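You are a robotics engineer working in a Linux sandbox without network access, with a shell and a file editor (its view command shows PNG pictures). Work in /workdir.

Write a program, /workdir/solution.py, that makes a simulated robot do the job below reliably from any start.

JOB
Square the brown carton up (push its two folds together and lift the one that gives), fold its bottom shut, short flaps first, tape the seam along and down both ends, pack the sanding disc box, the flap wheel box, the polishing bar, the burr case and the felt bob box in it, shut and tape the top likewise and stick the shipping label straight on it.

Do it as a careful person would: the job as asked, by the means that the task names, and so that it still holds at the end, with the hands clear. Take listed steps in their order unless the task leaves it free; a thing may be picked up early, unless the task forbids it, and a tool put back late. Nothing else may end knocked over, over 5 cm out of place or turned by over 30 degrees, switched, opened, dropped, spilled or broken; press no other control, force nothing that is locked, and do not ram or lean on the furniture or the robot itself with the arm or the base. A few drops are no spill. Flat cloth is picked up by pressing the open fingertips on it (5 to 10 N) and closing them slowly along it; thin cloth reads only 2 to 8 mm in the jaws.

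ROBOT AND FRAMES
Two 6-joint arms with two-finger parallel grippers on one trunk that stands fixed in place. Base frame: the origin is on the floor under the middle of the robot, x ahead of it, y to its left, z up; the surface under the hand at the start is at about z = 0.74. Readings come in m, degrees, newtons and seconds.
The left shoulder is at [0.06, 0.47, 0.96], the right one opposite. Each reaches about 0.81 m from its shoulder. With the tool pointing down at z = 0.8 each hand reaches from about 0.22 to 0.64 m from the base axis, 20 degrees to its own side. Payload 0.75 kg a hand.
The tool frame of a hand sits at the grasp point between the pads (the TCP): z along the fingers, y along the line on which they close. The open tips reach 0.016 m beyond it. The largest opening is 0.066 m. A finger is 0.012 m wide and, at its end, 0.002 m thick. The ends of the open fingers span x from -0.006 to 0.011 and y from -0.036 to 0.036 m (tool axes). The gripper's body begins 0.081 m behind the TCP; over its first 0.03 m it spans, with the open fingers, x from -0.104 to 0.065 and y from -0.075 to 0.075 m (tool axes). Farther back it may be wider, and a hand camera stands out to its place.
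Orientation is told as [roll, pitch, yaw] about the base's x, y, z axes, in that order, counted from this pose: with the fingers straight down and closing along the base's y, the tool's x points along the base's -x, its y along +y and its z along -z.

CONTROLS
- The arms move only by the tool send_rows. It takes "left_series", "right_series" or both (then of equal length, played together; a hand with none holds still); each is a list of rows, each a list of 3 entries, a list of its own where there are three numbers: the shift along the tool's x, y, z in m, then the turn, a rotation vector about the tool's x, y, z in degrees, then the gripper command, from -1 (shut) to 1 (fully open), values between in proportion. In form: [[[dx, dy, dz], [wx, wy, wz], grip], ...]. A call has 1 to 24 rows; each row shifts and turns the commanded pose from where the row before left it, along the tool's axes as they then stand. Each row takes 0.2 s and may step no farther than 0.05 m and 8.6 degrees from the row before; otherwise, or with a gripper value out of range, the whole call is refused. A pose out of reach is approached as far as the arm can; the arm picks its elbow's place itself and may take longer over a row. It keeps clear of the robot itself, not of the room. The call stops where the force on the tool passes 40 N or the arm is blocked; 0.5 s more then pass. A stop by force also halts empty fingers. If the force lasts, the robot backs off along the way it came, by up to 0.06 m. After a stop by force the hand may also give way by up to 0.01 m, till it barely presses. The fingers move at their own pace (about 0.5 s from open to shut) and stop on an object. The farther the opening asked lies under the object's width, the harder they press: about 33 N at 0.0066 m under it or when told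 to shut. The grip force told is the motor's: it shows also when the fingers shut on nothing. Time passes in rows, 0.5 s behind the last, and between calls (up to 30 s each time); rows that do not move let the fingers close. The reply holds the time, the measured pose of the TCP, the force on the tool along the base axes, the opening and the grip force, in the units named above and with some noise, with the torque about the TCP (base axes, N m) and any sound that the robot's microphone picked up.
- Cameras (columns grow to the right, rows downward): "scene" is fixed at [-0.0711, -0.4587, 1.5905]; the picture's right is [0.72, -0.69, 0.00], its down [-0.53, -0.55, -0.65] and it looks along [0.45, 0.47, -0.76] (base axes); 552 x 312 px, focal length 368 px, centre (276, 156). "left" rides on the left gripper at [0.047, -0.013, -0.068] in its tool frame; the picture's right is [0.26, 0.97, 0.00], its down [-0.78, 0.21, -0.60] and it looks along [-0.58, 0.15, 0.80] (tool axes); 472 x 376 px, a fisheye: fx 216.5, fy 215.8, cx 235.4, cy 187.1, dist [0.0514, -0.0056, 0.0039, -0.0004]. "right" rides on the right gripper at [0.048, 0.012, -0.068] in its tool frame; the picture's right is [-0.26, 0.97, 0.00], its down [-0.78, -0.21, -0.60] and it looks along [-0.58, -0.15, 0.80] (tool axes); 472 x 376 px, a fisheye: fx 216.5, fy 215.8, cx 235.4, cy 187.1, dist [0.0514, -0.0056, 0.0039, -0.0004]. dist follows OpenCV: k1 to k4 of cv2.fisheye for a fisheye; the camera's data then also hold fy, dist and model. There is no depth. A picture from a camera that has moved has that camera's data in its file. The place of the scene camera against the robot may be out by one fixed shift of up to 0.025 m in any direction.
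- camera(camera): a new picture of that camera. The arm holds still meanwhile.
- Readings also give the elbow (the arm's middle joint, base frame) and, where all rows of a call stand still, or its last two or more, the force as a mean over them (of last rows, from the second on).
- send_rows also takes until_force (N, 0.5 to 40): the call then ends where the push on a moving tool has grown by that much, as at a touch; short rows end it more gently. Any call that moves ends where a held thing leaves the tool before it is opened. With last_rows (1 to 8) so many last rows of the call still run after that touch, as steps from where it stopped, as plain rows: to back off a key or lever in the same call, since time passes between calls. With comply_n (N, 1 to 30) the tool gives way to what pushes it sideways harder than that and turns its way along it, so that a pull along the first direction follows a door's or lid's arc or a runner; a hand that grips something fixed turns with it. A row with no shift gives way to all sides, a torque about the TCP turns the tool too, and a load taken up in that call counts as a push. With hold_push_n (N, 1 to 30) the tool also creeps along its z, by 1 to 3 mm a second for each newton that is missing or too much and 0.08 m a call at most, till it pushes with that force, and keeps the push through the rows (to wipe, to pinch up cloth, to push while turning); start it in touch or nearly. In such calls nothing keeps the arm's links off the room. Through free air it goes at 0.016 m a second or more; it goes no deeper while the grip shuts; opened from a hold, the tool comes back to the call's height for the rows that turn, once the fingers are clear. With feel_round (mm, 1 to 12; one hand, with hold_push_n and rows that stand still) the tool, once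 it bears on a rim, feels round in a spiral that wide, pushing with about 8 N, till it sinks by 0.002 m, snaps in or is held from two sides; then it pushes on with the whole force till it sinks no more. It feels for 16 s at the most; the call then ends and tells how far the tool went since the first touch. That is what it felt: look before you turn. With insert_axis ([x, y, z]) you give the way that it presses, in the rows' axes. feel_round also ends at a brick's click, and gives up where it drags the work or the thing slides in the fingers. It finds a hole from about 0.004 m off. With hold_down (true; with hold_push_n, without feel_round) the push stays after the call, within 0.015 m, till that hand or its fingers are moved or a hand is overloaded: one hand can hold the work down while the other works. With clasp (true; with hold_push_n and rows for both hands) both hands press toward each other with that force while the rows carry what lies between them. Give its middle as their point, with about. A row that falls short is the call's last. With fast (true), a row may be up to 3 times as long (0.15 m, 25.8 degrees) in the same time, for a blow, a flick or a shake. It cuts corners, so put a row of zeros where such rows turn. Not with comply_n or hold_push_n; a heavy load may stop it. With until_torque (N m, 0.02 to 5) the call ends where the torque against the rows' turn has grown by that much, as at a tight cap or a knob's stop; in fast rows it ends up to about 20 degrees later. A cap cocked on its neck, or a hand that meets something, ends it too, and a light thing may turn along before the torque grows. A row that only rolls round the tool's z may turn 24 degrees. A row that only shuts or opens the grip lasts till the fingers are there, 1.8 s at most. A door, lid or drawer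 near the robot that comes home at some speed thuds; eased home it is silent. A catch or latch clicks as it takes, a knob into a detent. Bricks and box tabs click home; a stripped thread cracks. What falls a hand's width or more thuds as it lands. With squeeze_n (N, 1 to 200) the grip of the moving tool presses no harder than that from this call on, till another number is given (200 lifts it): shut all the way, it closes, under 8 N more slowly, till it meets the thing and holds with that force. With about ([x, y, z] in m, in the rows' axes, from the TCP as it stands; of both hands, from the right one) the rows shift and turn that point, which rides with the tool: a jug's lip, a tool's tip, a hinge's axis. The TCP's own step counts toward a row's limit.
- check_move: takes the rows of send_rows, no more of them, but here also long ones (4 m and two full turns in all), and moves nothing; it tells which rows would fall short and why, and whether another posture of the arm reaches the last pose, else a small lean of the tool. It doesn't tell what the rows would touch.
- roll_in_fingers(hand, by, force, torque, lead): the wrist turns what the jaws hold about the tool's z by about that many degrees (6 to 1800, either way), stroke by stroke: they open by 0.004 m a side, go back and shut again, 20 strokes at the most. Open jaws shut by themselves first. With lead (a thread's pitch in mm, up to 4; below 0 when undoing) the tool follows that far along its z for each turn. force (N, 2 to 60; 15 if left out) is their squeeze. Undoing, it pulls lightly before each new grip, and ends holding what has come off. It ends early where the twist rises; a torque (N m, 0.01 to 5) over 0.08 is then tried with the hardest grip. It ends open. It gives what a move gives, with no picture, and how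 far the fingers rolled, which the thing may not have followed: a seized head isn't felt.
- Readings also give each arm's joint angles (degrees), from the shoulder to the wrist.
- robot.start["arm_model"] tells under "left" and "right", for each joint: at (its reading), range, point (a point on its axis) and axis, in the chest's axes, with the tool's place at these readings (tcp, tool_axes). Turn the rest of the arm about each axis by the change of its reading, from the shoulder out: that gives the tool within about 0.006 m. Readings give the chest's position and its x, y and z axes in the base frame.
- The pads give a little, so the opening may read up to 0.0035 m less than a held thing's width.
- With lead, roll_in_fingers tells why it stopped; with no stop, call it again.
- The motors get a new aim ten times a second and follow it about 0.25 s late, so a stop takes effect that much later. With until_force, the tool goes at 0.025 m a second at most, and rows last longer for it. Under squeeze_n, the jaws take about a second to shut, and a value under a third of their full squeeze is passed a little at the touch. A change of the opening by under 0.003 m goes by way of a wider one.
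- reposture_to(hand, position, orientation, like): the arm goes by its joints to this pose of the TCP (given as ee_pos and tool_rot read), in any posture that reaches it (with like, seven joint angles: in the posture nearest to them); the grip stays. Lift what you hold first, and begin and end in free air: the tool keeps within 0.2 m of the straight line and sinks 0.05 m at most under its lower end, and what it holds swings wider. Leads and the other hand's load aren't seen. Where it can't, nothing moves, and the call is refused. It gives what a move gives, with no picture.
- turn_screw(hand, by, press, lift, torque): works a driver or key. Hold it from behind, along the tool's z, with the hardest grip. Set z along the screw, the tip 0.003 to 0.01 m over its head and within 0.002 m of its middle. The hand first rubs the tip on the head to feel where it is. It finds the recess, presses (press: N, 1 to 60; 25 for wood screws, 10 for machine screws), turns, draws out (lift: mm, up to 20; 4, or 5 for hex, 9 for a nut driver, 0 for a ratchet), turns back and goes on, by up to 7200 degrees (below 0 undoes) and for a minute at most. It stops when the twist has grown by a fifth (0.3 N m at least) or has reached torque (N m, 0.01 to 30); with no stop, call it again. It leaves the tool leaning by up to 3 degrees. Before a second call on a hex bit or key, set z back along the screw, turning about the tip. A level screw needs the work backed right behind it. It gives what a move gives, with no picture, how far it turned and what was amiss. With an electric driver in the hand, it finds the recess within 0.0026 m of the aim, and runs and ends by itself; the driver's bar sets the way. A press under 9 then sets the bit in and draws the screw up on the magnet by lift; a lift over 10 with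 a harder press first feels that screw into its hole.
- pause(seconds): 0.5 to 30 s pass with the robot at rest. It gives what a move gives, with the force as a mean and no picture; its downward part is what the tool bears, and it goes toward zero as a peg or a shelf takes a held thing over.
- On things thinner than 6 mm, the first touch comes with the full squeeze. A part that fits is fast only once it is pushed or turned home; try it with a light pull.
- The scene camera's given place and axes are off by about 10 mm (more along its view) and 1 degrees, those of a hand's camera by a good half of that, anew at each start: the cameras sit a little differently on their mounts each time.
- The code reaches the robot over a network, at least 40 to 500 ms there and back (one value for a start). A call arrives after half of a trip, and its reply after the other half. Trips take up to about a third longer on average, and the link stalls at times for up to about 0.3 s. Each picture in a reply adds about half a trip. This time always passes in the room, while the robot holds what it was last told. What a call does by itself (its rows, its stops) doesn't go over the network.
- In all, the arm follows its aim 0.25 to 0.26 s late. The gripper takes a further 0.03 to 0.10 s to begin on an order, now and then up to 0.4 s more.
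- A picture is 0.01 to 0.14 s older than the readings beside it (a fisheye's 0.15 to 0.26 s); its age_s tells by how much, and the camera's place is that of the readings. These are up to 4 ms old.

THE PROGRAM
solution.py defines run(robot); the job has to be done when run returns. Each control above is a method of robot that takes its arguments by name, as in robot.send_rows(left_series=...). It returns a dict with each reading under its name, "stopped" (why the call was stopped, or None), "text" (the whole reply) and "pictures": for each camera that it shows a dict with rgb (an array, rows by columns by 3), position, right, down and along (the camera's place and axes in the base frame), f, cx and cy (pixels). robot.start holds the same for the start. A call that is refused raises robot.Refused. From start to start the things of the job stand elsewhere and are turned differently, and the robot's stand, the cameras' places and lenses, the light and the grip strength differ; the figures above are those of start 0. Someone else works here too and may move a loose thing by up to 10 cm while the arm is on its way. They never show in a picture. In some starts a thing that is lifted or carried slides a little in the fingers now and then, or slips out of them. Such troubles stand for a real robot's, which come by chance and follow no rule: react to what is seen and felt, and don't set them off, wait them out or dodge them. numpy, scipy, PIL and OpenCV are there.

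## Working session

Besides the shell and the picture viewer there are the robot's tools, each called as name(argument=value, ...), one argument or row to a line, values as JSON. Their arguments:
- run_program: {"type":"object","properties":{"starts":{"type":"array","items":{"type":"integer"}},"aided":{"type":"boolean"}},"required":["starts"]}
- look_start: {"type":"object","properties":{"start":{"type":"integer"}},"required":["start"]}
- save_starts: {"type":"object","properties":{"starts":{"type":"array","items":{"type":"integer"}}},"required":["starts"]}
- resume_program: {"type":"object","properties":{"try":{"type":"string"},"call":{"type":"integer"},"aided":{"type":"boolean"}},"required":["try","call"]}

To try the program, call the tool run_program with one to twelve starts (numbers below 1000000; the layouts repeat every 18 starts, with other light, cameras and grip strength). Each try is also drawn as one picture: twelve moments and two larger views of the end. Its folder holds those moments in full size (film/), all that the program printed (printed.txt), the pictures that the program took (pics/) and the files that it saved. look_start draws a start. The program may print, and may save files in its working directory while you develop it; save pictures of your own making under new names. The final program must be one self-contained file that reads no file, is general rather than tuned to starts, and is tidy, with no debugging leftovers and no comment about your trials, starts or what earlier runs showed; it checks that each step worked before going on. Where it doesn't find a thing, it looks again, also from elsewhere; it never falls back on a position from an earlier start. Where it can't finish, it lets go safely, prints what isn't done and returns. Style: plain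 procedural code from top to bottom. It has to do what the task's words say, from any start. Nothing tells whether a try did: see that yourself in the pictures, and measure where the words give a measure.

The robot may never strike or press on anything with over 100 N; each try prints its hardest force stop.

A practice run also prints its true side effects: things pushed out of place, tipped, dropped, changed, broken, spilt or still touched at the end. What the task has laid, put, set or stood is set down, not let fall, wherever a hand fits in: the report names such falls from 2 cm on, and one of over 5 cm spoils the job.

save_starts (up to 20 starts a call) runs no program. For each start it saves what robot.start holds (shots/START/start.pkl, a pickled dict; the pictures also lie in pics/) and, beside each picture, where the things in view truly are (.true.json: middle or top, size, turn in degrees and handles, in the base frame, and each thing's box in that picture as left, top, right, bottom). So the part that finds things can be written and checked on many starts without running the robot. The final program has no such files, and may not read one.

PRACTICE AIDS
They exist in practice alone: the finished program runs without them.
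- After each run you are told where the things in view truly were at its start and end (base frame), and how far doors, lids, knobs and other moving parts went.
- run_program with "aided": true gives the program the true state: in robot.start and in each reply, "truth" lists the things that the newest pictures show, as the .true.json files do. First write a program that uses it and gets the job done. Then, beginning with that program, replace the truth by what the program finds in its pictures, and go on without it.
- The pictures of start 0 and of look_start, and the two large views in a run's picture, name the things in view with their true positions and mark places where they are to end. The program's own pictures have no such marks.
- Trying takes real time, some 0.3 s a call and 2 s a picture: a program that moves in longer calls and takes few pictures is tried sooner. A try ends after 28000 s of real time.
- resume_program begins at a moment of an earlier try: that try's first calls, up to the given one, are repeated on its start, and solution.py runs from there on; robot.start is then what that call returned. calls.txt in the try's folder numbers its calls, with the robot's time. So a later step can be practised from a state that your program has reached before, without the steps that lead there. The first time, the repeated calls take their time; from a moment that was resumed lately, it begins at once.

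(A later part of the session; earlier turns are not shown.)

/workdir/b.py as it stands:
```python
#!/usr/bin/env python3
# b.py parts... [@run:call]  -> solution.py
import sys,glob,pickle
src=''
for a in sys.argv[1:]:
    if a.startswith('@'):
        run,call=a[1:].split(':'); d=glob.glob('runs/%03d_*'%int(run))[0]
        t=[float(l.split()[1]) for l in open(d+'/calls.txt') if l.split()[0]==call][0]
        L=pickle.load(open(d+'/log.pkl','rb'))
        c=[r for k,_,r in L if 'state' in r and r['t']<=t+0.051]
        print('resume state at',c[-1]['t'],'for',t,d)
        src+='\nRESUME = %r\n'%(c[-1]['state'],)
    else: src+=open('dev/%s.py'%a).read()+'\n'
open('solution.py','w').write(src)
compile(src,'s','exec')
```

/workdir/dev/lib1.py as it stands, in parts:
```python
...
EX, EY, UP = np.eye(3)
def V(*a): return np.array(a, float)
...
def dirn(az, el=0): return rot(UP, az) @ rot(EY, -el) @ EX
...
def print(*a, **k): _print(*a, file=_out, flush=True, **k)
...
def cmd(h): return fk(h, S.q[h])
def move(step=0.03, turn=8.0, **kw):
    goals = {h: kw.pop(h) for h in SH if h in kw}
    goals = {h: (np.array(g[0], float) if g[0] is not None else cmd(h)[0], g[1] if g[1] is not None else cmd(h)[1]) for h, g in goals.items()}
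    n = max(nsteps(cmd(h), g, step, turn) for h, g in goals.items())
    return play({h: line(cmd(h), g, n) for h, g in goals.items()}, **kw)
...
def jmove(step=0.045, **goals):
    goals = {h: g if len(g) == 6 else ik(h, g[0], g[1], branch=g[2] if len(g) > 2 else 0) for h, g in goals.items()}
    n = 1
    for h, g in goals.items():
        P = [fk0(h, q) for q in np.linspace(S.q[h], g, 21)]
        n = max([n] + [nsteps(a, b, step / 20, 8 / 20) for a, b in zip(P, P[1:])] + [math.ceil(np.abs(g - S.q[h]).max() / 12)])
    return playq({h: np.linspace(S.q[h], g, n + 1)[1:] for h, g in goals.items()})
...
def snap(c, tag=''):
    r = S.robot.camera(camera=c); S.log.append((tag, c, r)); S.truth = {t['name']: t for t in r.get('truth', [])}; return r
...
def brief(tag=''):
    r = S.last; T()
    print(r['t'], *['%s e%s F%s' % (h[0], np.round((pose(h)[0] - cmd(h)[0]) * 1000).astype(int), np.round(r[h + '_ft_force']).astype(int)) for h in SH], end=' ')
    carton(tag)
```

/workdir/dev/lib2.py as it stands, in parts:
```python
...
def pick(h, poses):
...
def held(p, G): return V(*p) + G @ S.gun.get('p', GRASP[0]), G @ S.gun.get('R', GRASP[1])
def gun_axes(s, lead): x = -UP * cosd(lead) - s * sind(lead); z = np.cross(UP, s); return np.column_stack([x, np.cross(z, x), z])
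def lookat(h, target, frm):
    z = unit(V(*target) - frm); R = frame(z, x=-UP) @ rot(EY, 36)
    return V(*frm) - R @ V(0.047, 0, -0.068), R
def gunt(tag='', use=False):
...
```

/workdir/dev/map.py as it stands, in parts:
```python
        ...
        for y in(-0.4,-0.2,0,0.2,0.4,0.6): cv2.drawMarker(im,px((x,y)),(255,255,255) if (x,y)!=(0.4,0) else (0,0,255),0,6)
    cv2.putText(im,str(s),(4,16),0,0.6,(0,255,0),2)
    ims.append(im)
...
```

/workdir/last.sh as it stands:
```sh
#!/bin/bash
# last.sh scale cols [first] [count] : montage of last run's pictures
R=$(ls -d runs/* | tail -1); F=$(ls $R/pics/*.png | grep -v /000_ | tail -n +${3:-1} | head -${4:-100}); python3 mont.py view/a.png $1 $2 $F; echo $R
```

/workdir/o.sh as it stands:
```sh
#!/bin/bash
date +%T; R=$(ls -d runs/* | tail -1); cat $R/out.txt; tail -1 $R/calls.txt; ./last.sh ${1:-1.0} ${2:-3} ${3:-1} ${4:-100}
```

View /workdir/view/a.png

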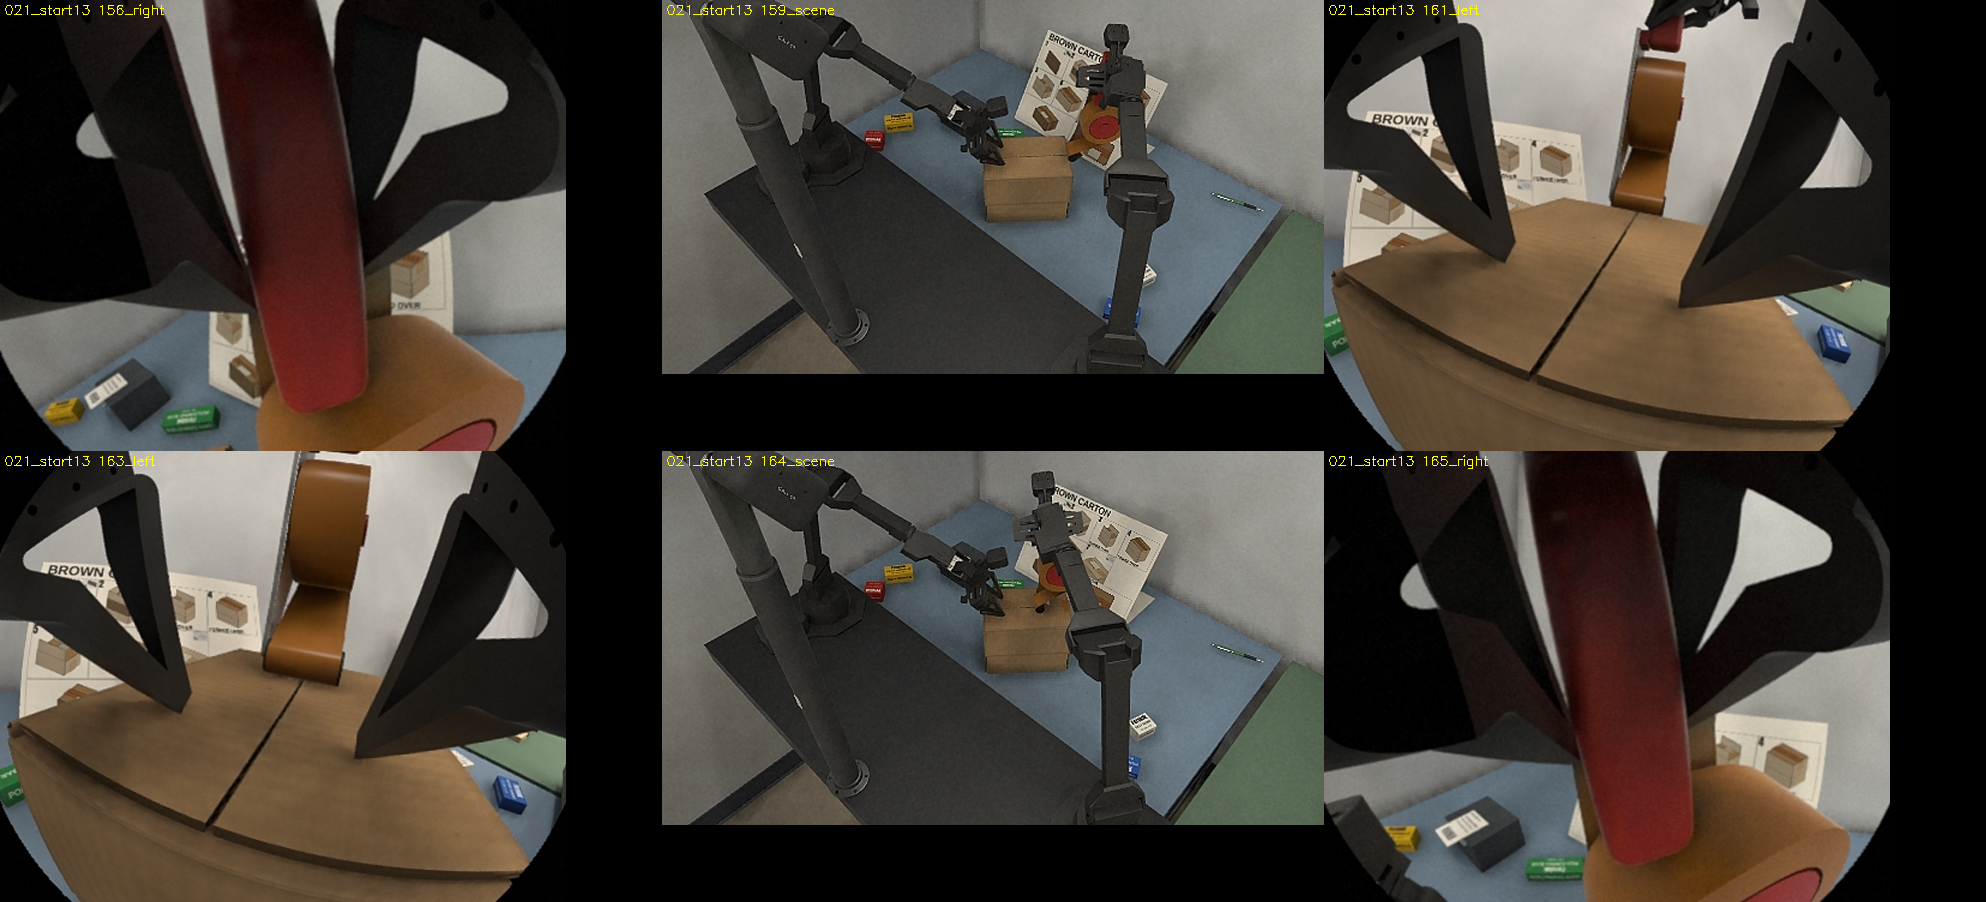

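```bash
cd /workdir && cat > crop.py <<'EOF'
#!/usr/bin/env python3
# crop.py scale file:x0,y0,x1,y1 ...  -> view/a.png
import sys,cv2,numpy as np
sc=float(sys.argv[1]); ims=[]
for a in sys.argv[2:]:
    f,_,b=a.partition(':'); im=cv2.imread(f)
    if f.endswith('left.png') or f.endswith('right.png'): im=im[::-1,::-1]
    if b: x0,y0,x1,y1=map(int,b.split(',')); im=im[y0:y1,x0:x1]
    ims.append(cv2.resize(im,None,fx=sc,fy=sc,interpolation=cv2.INTER_CUBIC))
H=max(i.shape[0] for i in ims)
cv2.imwrite('view/a.png',np.hstack([np.pad(i,((0,H-i.shape[0]),(0,4),(0,0))) for i in ims]))
EOF
chmod +x crop.py; R=runs/021_start13; ls $R/film; python3 -c "
import cv2;print(cv2.imread('$R/film/11_284s.png').shape)"; ./crop.py 4 $R/film.png:290,690,430,830 $R/pics/164_scene.png:250,70,380,190 $R/pics/163_left.png:180,110,330,230
python3 - <<'EOF'
import pickle
L=pickle.load(open('/workdir/runs/021_start13/log.pkl','rb'))
for k,_,r in L:
    g={t['name']:t for t in r.get('truth',[])}.get('red tape gun')
    print(r.get('t'),g)
EOF
```

```text
00_246s.png
01_246s.png
02_255s.png
03_255s.png
04_271s.png
05_271s.png
06_276s.png
07_276s.png
08_283s.png
09_283s.png
10_284s.png
11_284s.png
(400, 640, 3)
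251.4 {'name': 'red tape gun', 'centre': [0.363, -0.215, 0.769], 'size': [0.307, 0.125, 0.058], 'yaw': 0.0, 'tilt': 0, 'foot_top_z': [0.74, 0.798], 'handles': [[0.27, -0.232, 0.769]]}
253.3 {'name': 'red tape gun', 'centre': [0.363, -0.215, 0.769], 'size': [0.307, 0.125, 0.058], 'yaw': 0.0, 'tilt': 0, 'foot_top_z': [0.74, 0.798], 'handles': [[0.27, -0.232, 0.769]]}
255.1 {'name': 'red tape gun', 'centre': [0.363, -0.215, 0.769], 'size': [0.307, 0.125, 0.058], 'yaw': 0.0, 'tilt': 0, 'foot_top_z': [0.74, 0.798], 'handles': [[0.27, -0.232, 0.769]]}
None {'name': 'red tape gun', 'centre': [0.363, -0.215, 0.769], 'size': [0.307, 0.125, 0.058], 'yaw': 0.0, 'tilt': 0, 'foot_top_z': [0.74, 0.798], 'handles': [[0.27, -0.232, 0.769]]}
259.8 {'name': 'red tape gun', 'centre': [0.385, -0.215, 0.866], 'size': [0.307, 0.125, 0.058], 'yaw': 0.0, 'tilt': 0, 'foot_top_z': [0.835, 0.896], 'handles': [[0.292, -0.232, 0.866]]}
262.6 {'name': 'red tape gun', 'centre': [0.418, -0.214, 1.001], 'size': [0.307, 0.125, 0.058], 'yaw': 0.0, 'tilt': 2, 'foot_top_z': [0.967, 1.036], 'handles': [[0.324, -0.232, 1.004]]}
263.8 {'name': 'red tape gun', 'centre': [0.429, -0.182, 1.056], 'size': [0.307, 0.125, 0.058], 'yaw': 1.0, 'tilt': 2, 'foot_top_z': [1.021, 1.091], 'handles': [[0.335, -0.201, 1.06]]}
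268.4 {'name': 'red tape gun', 'centre': [0.57, -0.105, 1.033], 'size': [0.307, 0.125, 0.058], 'yaw': 47.0, 'tilt': 136, 'foot_top_z': [0.905, 1.161], 'handles': [[0.511, -0.143, 1.098]]}
270.7 {'name': 'red tape gun', 'centre': [0.533, -0.118, 1.008], 'size': [0.307, 0.125, 0.058], 'yaw': 125.0, 'tilt': 91, 'foot_top_z': [0.847, 1.168], 'handles': [[0.527, -0.116, 1.103]]}
None {'name': 'red tape gun', 'centre': [0.533, -0.119, 1.008], 'size': [0.307, 0.125, 0.058], 'yaw': 127.0, 'tilt': 91, 'foot_top_z': [0.847, 1.168], 'handles': [[0.527, -0.116, 1.102]]}
273.1 {'name': 'red tape gun', 'centre': [0.525, -0.113, 1.002], 'size': [0.307, 0.125, 0.058], 'yaw': 132.0, 'tilt': 90, 'foot_top_z': [0.842, 1.161], 'handles': [[0.519, -0.108, 1.096]]}
276.2 {'name': 'red tape gun', 'centre': [0.518, -0.102, 1.057], 'size': [0.307, 0.125, 0.058], 'yaw': 121.0, 'tilt': 91, 'foot_top_z': [0.899, 1.215], 'handles': [[0.509, -0.096, 1.152]]}
None {'name': 'red tape gun', 'centre': [0.518, -0.102, 1.057], 'size': [0.307, 0.125, 0.058], 'yaw': 121.0, 'tilt': 91, 'foot_top_z': [0.899, 1.215], 'handles': [[0.509, -0.096, 1.152]]}
278.6 {'name': 'red tape gun', 'centre': [0.497, -0.082, 1.067], 'size': [0.307, 0.125, 0.058], 'yaw': -45.0, 'tilt': 90, 'foot_top_z': [0.907, 1.227], 'handles': [[0.476, -0.062, 1.158]]}
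None {'name': 'red tape gun', 'centre': [0.497, -0.082, 1.067], 'size': [0.307, 0.125, 0.058], 'yaw': -45.0, 'tilt': 90, 'foot_top_z': [0.907, 1.227], 'handles': [[0.476, -0.062, 1.158]]}
282.7 {'name': 'red tape gun', 'centre': [0.435, -0.023, 1.072], 'size': [0.307, 0.125, 0.058], 'yaw': -44.0, 'tilt': 90, 'foot_top_z': [0.912, 1.233], 'handles': [[0.413, -0.003, 1.163]]}
None {'name': 'red tape gun', 'centre': [0.435, -0.023, 1.072], 'size': [0.307, 0.125, 0.058], 'yaw': -44.0, 'tilt': 90, 'foot_top_z': [0.912, 1.233], 'handles': [[0.413, -0.003, 1.163]]}
None {'name': 'red tape gun', 'centre': [0.435, -0.023, 1.072], 'size': [0.307, 0.125, 0.058], 'yaw': -44.0, 'tilt': 90, 'foot_top_z': [0.912, 1.233], 'handles': [[0.413, -0.003, 1.163]]}
None {'name': 'red tape gun', 'centre': [0.435, -0.023, 1.072], 'size': [0.307, 0.125, 0.058], 'yaw': -44.0, 'tilt': 90, 'foot_top_z': [0.912, 1.233], 'handles': [[0.413, -0.003, 1.163]]}
```

View /workdir/view/a.png

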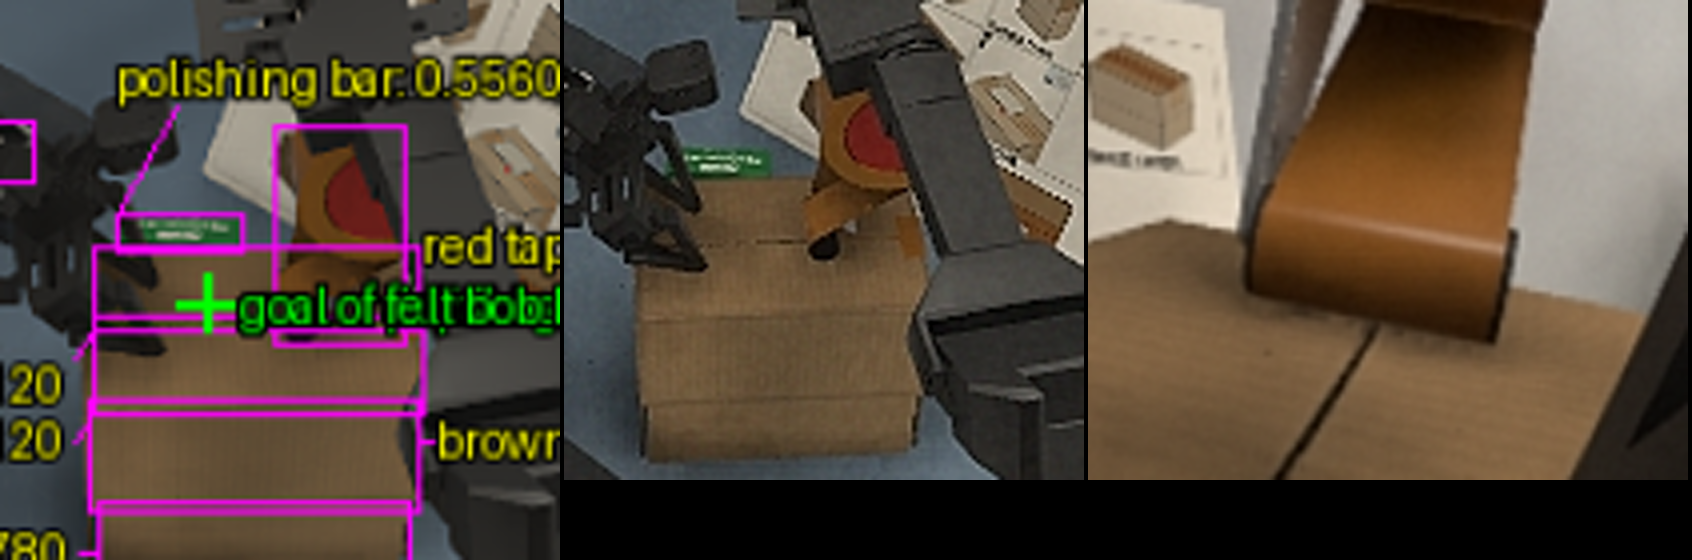

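```bash
cd /workdir && R=runs/021_start13; ./crop.py 6 $R/film/04_271s.png:330,70,460,230 $R/film/06_276s.png:330,70,460,230 $R/film/10_284s.png:290,60,400,200
```

```text
(no output)
```

View /workdir/view/a.png

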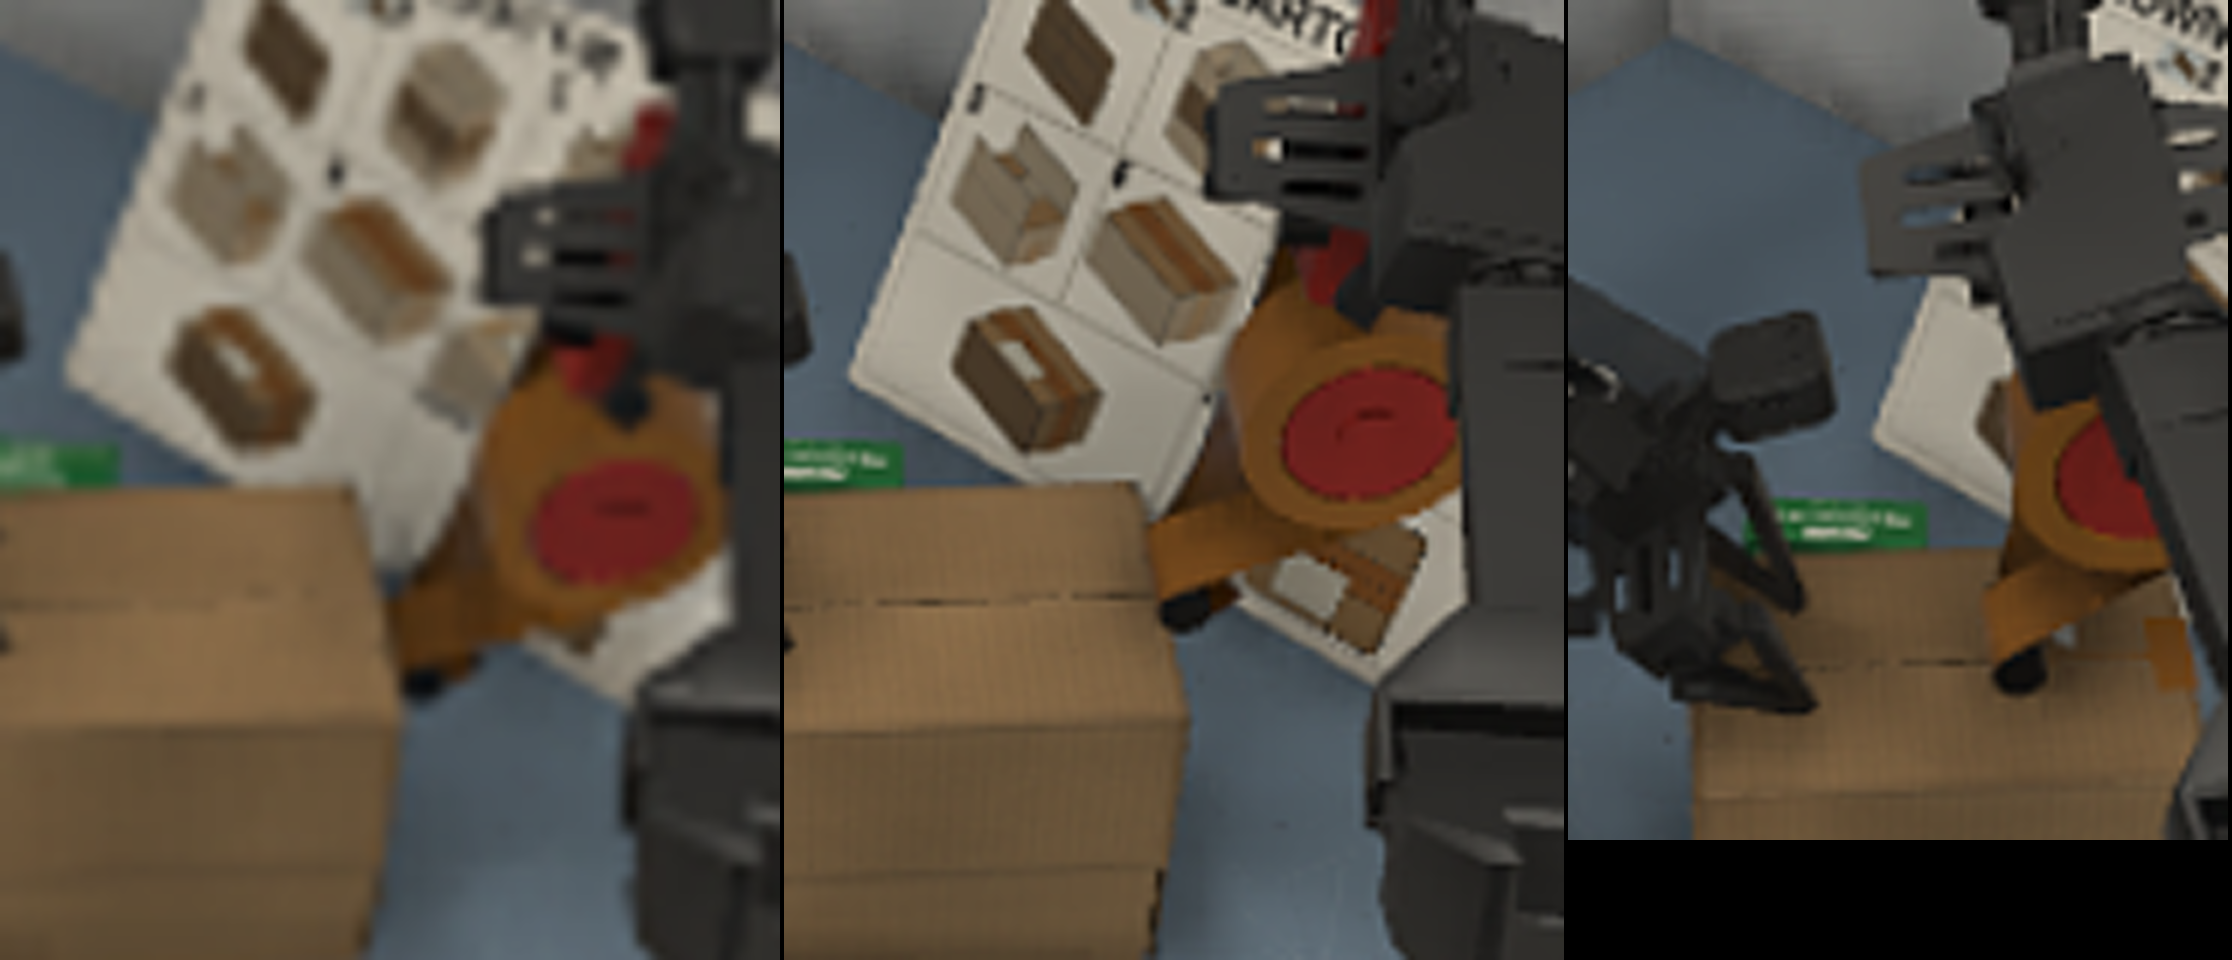

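```bash
cd /workdir && cat > dev/e11.py <<'EOF'
def main():
    c, u = V(0.387, 0.019, 0.864), dirn(-44); v = np.cross(UP, u)
    def at(a, z, lead): return held(c + u * a + UP * z, gun_axes(-u, lead))
    move(left=(cmd('left')[0] + UP * 0.02, None), step=0.004, push={'left': 0 * u}); brief('left up')
    move(left=(cmd('left')[0] + UP * 0.04 - u * 0.03, None)); brief('left up')
    jmove(left=pick('left', [lookat('left', c + u * 0.07 + UP * 0.05, c - u * 0.03 + v * 0.11 + UP * 0.11)])); brief(); snap('left')
    move(right=at(0.03, 0.075, 7), step=0.003, push={'right': 0 * u}); gunt(); brief(); snap('left'); snap('scene')
    move(right=at(0.03, 0.061, 7), step=0.003, push={'right': -7 * UP}); gunt(); brief()
    move(right=at(-0.02, 0.061, 7), step=0.004); gunt(); brief(); snap('left'); snap('scene')
EOF
./b.py lib1 lib2 e11 @21:130; ./dry.py 21:130
```

```text
resume state at 282.7 for 283.9 runs/021_start13
pick left [-62.   0. 112.  24.  30. -29.] [-40.  31.  74. -28.  56.  68.] [-40.  31.  74. -28.  56.  68.] [-40.  31.  74. -28.  56.  68.]
 time 13.4
```

resume_program(
  try="021_start13",
  call=130,
  aided=true,
)

```text
start 13: the program ran to its end; ended at 299 s after 11 calls; force stops 0; side effects: to carton back bottom is still touched; to gun is still touched; picture: runs/022_start13/film.png
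truly, at the start (base frame, m): brown carton middle [0.345, 0.15, 0.742], turned -90.0 degrees; sanding disc box middle [0.244, 0.519, 0.759], turned 133.0 degrees; brown carton inside top [0.303, 0.15, 0.818], turned -90.0 degrees; flap wheel box middle [0.354, 0.532, 0.758], turned -36.0 degrees; polishing bar middle [0.556, 0.234, 0.753], turned 130.0 degrees; burr case middle [0.271, -0.387, 0.751], turned 114.0 degrees; felt bob box middle [0.384, -0.366, 0.757], turned -19.0 degrees; shipping label middle [0.473, 0.395, 0.815], turned -90.0 degrees; brown carton back wall middle [0.345, 0.0, 0.751], turned to 178.0 degrees (shut 90.0, open 0.0); brown carton back top flap middle [0.431, 0.0, 0.751], turned to 0.0 degrees (shut 90.0, open 0.0); brown carton back bottom flap middle [0.259, 0.0, 0.751], turned to 0.0 degrees (shut 90.0, open 0.0); brown carton front top flap middle [0.431, 0.15, 0.742], turned to 0.0 degrees (shut 90.0, open 0.0); brown carton left wall middle [0.345, 0.185, 0.748], turned to 2.0 degrees (shut 90.0, open 0.0); brown carton front bottom flap middle [0.259, 0.15, 0.742], turned to 0.0 degrees (shut 90.0, open 0.0); brown carton left top flap middle [0.428, 0.185, 0.748], turned to 0.0 degrees (shut 90.0, open 0.0); red tape gun middle [0.363, -0.215, 0.769], turned 0.0 degrees
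truly, at the end (base frame, m): brown carton middle [0.338, -0.033, 0.864], turned -44.0 degrees; sanding disc box middle [0.244, 0.519, 0.759], turned 133.0 degrees; brown carton inside top [0.391, 0.023, 0.906], turned -44.0 degrees; flap wheel box middle [0.354, 0.532, 0.758], turned -36.0 degrees; polishing bar middle [0.556, 0.234, 0.753], turned 130.0 degrees; burr case middle [0.271, -0.387, 0.751], turned 114.0 degrees; felt bob box middle [0.384, -0.366, 0.757], turned -19.0 degrees; shipping label middle [0.473, 0.395, 0.815], turned -90.0 degrees; brown carton back bottom flap middle [0.418, 0.051, 0.912], turned to 90.3 degrees (shut 90.0, open 0.0); brown carton back wall middle [0.444, 0.078, 0.863], turned to 90.0 degrees (shut 90.0, open 0.0); red tape gun middle [0.446, -0.031, 1.076], turned -58.0 degrees; brown carton front bottom flap middle [0.364, -0.005, 0.912], turned to 90.3 degrees (shut 90.0, open 0.0); brown carton left bottom flap middle [0.338, 0.074, 0.908], turned to 90.0 degrees (shut 90.0, open 0.0); brown carton back top flap middle [0.441, 0.075, 0.777], turned to 7.3 degrees (shut 90.0, open 0.0); brown carton left wall middle [0.31, 0.1, 0.864], turned to 90.0 degrees (shut 90.0, open 0.0); brown carton front top flap middle [0.338, -0.033, 0.778], turned to 0.1 degrees (shut 90.0, open 0.0)
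truly, parts that move: brown carton back wall turns from 90 (shut) to 0 (open) degrees: 178 at the start, 90 to 178 on the way, 90 at the end; brown carton back top flap turns from 90 (shut) to 0 (open) degrees: 0 at the start, 0 to 7.3 on the way, 7.3 at the end; brown carton back bottom flap turns from 90 (shut) to 0 (open) degrees: 0 at the start, 0 to 90.3 on the way, 90.3 at the end; brown carton front top flap turns from 90 (shut) to 0 (open) degrees: 0 at the start, 0 to 1.7 on the way, 0.1 at the end; brown carton left wall turns from 90 (shut) to 0 (open) degrees: 2 at the start, 2 to 90 on the way, 90 at the end; brown carton front bottom flap turns from 90 (shut) to 0 (open) degrees: 0 at the start, 0 to 90.3 on the way, 90.3 at the end; brown carton left top flap turns from 90 (shut) to 0 (open) degrees: 0 at the start, -0.1 to 0 on the way, -0.1 at the end; brown carton left bottom flap turns from 90 (shut) to 0 (open) degrees: 90 at the start, 89.9 to 90 on the way, 90 at the end
```

```bash
cd /workdir && ./o.sh 1.3 3 1
```

```text
23:37:04
   >> 286.2 ['heard: snap, rip']
286.2 l e[-1  0 -8] F[ 1  1 -2] r e[-1  0 -3] F[-2 -4 -4] left up bbf=90 fbf=90 lbf=90 lw=90 rbf=90 [([0.334, -0.036, 0.864], -44.0, 90)]
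287.4 l e[ 1 -1 -7] F[ 3 -6 -1] r e[-1  0 -3] F[-2 -4 -3] left up bbf=90 fbf=90 lbf=90 lw=90 rbf=90 [([0.334, -0.036, 0.864], -44.0, 90)]
   >> 290.0 ['heard: rip']
290.0 l e[-7 -4 -1] F[-15  10   3] r e[ 17 -14  -3] F[ 8 -8 -5]  bbf=90 fbf=90 lbf=90 lw=90 rbf=90 rw=90 [([0.334, -0.036, 0.864], -44.0, 90)]
292.3  tilt 47.9 swing -1.9 [-0.197  0.031 -0.009] 0.022 e [ 17. -15.  -6.] F [2.0, -12.9, -13.5]
292.3 l e[-3 -3 -1] F[-10   8   4] r e[ 17 -15  -6] F[  2 -13 -14]  bbf=90 btf=4 fbf=90 ftf=2 lbf=90 lw=90 rbf=90 [([0.334, -0.036, 0.864], -44.0, 90)]
294.9  tilt 46.9 swing -1.2 [-0.197  0.033 -0.008] 0.022 e [  9. -12.  -3.] F [8.9, 2.6, 7.3]
294.9 l e[ 1  2 -8] F[-5  6  1] r e[  9 -12  -3] F[9 3 7]  bbf=90 btf=4 fbf=90 lbf=90 lw=90 [([0.334, -0.036, 0.864], -44.0, 90)]
298.4  tilt 45.4 swing -3.1 [-0.196  0.031 -0.008] 0.0222 e [ 47. -38.  -3.] F [4.3, -23.6, -0.6]
298.4 l e[ 7  7 -9] F[-8 15  0] r e[ 47 -38  -3] F[  4 -24  -1]  bbf=90 btf=7 fbf=90 lbf=90 lw=90 [([0.338, -0.033, 0.864], -44.0, 90)]
141 299.1 s camera
runs/022_start13
```

View /workdir/view/a.png

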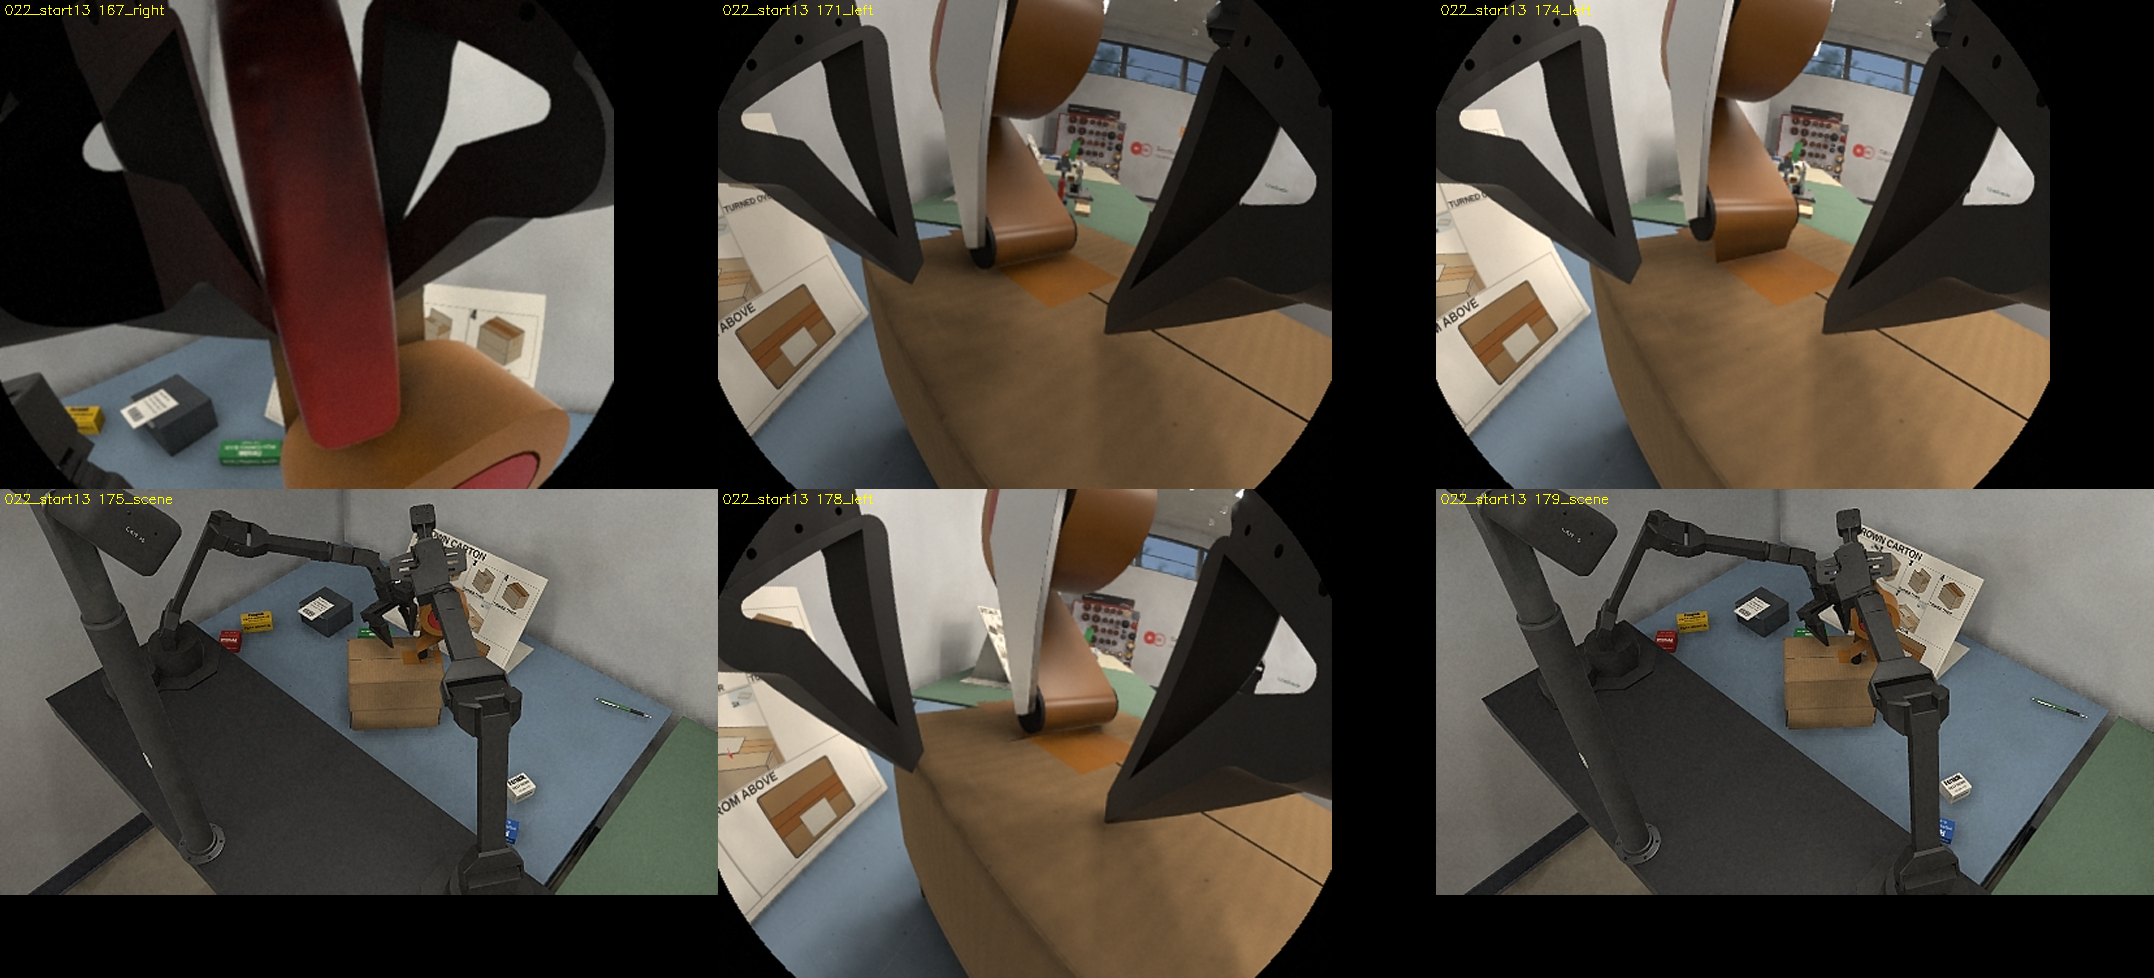

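```bash
cd /workdir && R=runs/022_start13; ls $R/film; tail -14 $R/calls.txt; F=($(ls $R/film/*)); ./crop.py 4.5 ${F[1]}:300,120,410,200 $R/pics/171_left.png:230,150,330,250 $R/pics/174_left.png:190,150,330,250 $R/pics/178_left.png:220,140,340,230; python3 - <<'EOF'
import pickle
L=pickle.load(open('/workdir/runs/022_start13/log.pkl','rb'))
print(L[0][2]['text']); print(L[0][2].keys())
EOF
```

```text
00_246s.png
01_260s.png
02_260s.png
03_276s.png
04_276s.png
05_292s.png
06_292s.png
07_293s.png
08_293s.png
09_299s.png
10_299s.png
11_299s.png
128 283.0 s camera
129 283.5 s camera
130 283.9 s camera
131 286.2 s send_rows
132 287.4 s send_rows
133 290.0 s send_rows
134 290.3 s camera
135 292.3 s send_rows
136 292.6 s camera
137 293.0 s camera
138 294.9 s send_rows
139 298.4 s send_rows
140 298.7 s camera
141 299.1 s camera
t: 286.2
left_ee_pos: [0.3338, 0.0608, 0.9446]
left_tool_rot: [5.9, -39.5, -52.4]
left_ft_force: [0.8, 0.9, -2.4]
left_ft_torque: [-0.01, 0.0, -0.04]
left_grip_width: 0.0659
left_grasp_force: 0.1
left_joint angles: [60.7, 9.4, 0.0, 110.2, -27.8, 24.4, 32.1]
left_elbow: [0.113, 0.376, 1.2459]
right_ee_pos: [0.4267, 0.0041, 1.1222]
right_tool_rot: [-11.9, -41.6, 52.5]
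right_ft_force: [-2.1, -4.4, -3.7]
right_ft_torque: [0.08, 0.05, 0.05]
right_grip_width: 0.0218
right_grasp_force: 23.3
right_joint angles: [57.2, 24.2, 0.0, 54.4, -17.1, 61.8, 11.9]
right_elbow: [0.1559, -0.3211, 1.2092]
left joints allow a turn about the tool's z of: [210.0, -140.0]
chest position: [-0.0001, 0.0001, 0.9602]
chest axes: [[1.0, 0.0, 0.0], [0.0, 1.0, 0.0], [0.0, 0.0, 1.0]]
heard: snap, rip
dict_keys(['stopped', 'text', 't', 'left_ee_pos', 'left_tool_rot', 'left_ft_force', 'left_ft_torque', 'left_grip_width', 'left_grasp_force', 'left_joint angles', 'left_elbow', 'right_ee_pos', 'right_tool_rot', 'right_ft_force', 'right_ft_torque', 'right_grip_width', 'right_grasp_force', 'right_joint angles', 'right_elbow', "left joints allow a turn about the tool's z of", 'chest position', 'chest axes', 'heard', 'truth', 'pictures', 'state'])
```

View /workdir/view/a.png

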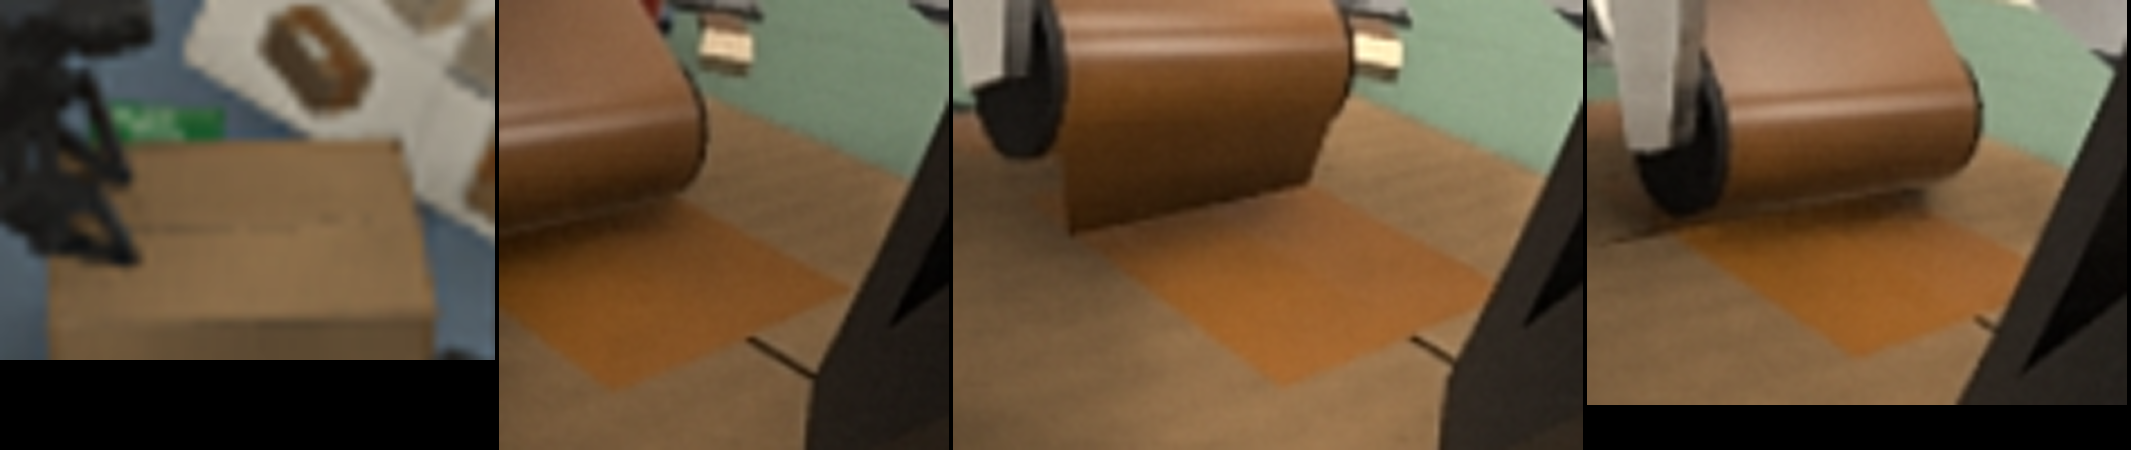

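```bash
cd /workdir && python3 - <<'EOF'
import pickle
for n in ('021','022'):
  L=pickle.load(open('/workdir/runs/%s_start13/log.pkl'%n,'rb'))
  for k,c,r in L:
    if k!='rows': print(c,repr(r['text'][:200]))
    elif 'heard' in r: print(r['t'],r['heard'])
EOF
R=runs/021_start13;  ./crop.py 10 $R/pics/164_scene.png:300,105,350,145 $R/film/11_284s.png:350,145,410,190 runs/022_start13/film/05_292s.png:340,145,410,190
```

```text
scene 'taken'
right 'taken'
scene 'taken'
left 'taken'
282.7 rip
left 'taken'
scene 'taken'
right 'taken'
286.2 snap, rip
290.0 rip
left 'taken'
left 'taken'
scene 'taken'
left 'taken'
scene 'taken'
```

View /workdir/view/a.png

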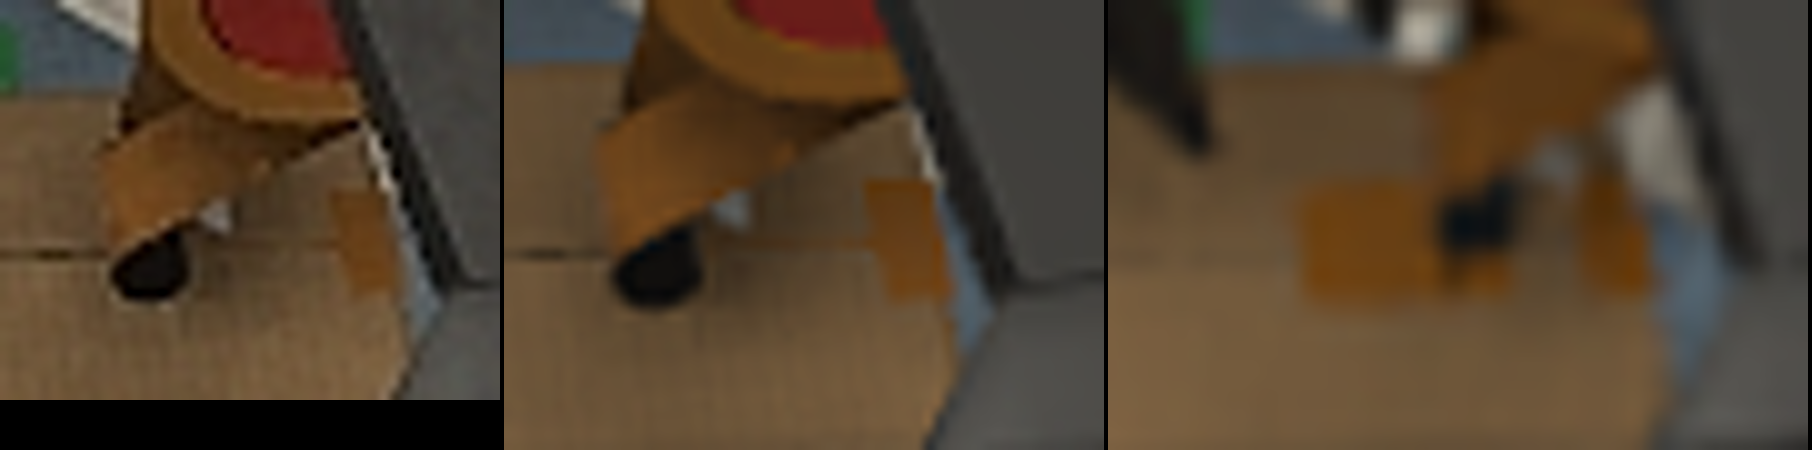

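```bash
cd /workdir
sed -i 's/    cv2.putText(im,str(s)/    cv2.circle(im,px((0.06,-0.47)),int(0.57*S),(255,0,255),1)\n    cv2.putText(im,str(s)/' dev/map.py && python3 dev/map.py
```

```text
(no output)
```

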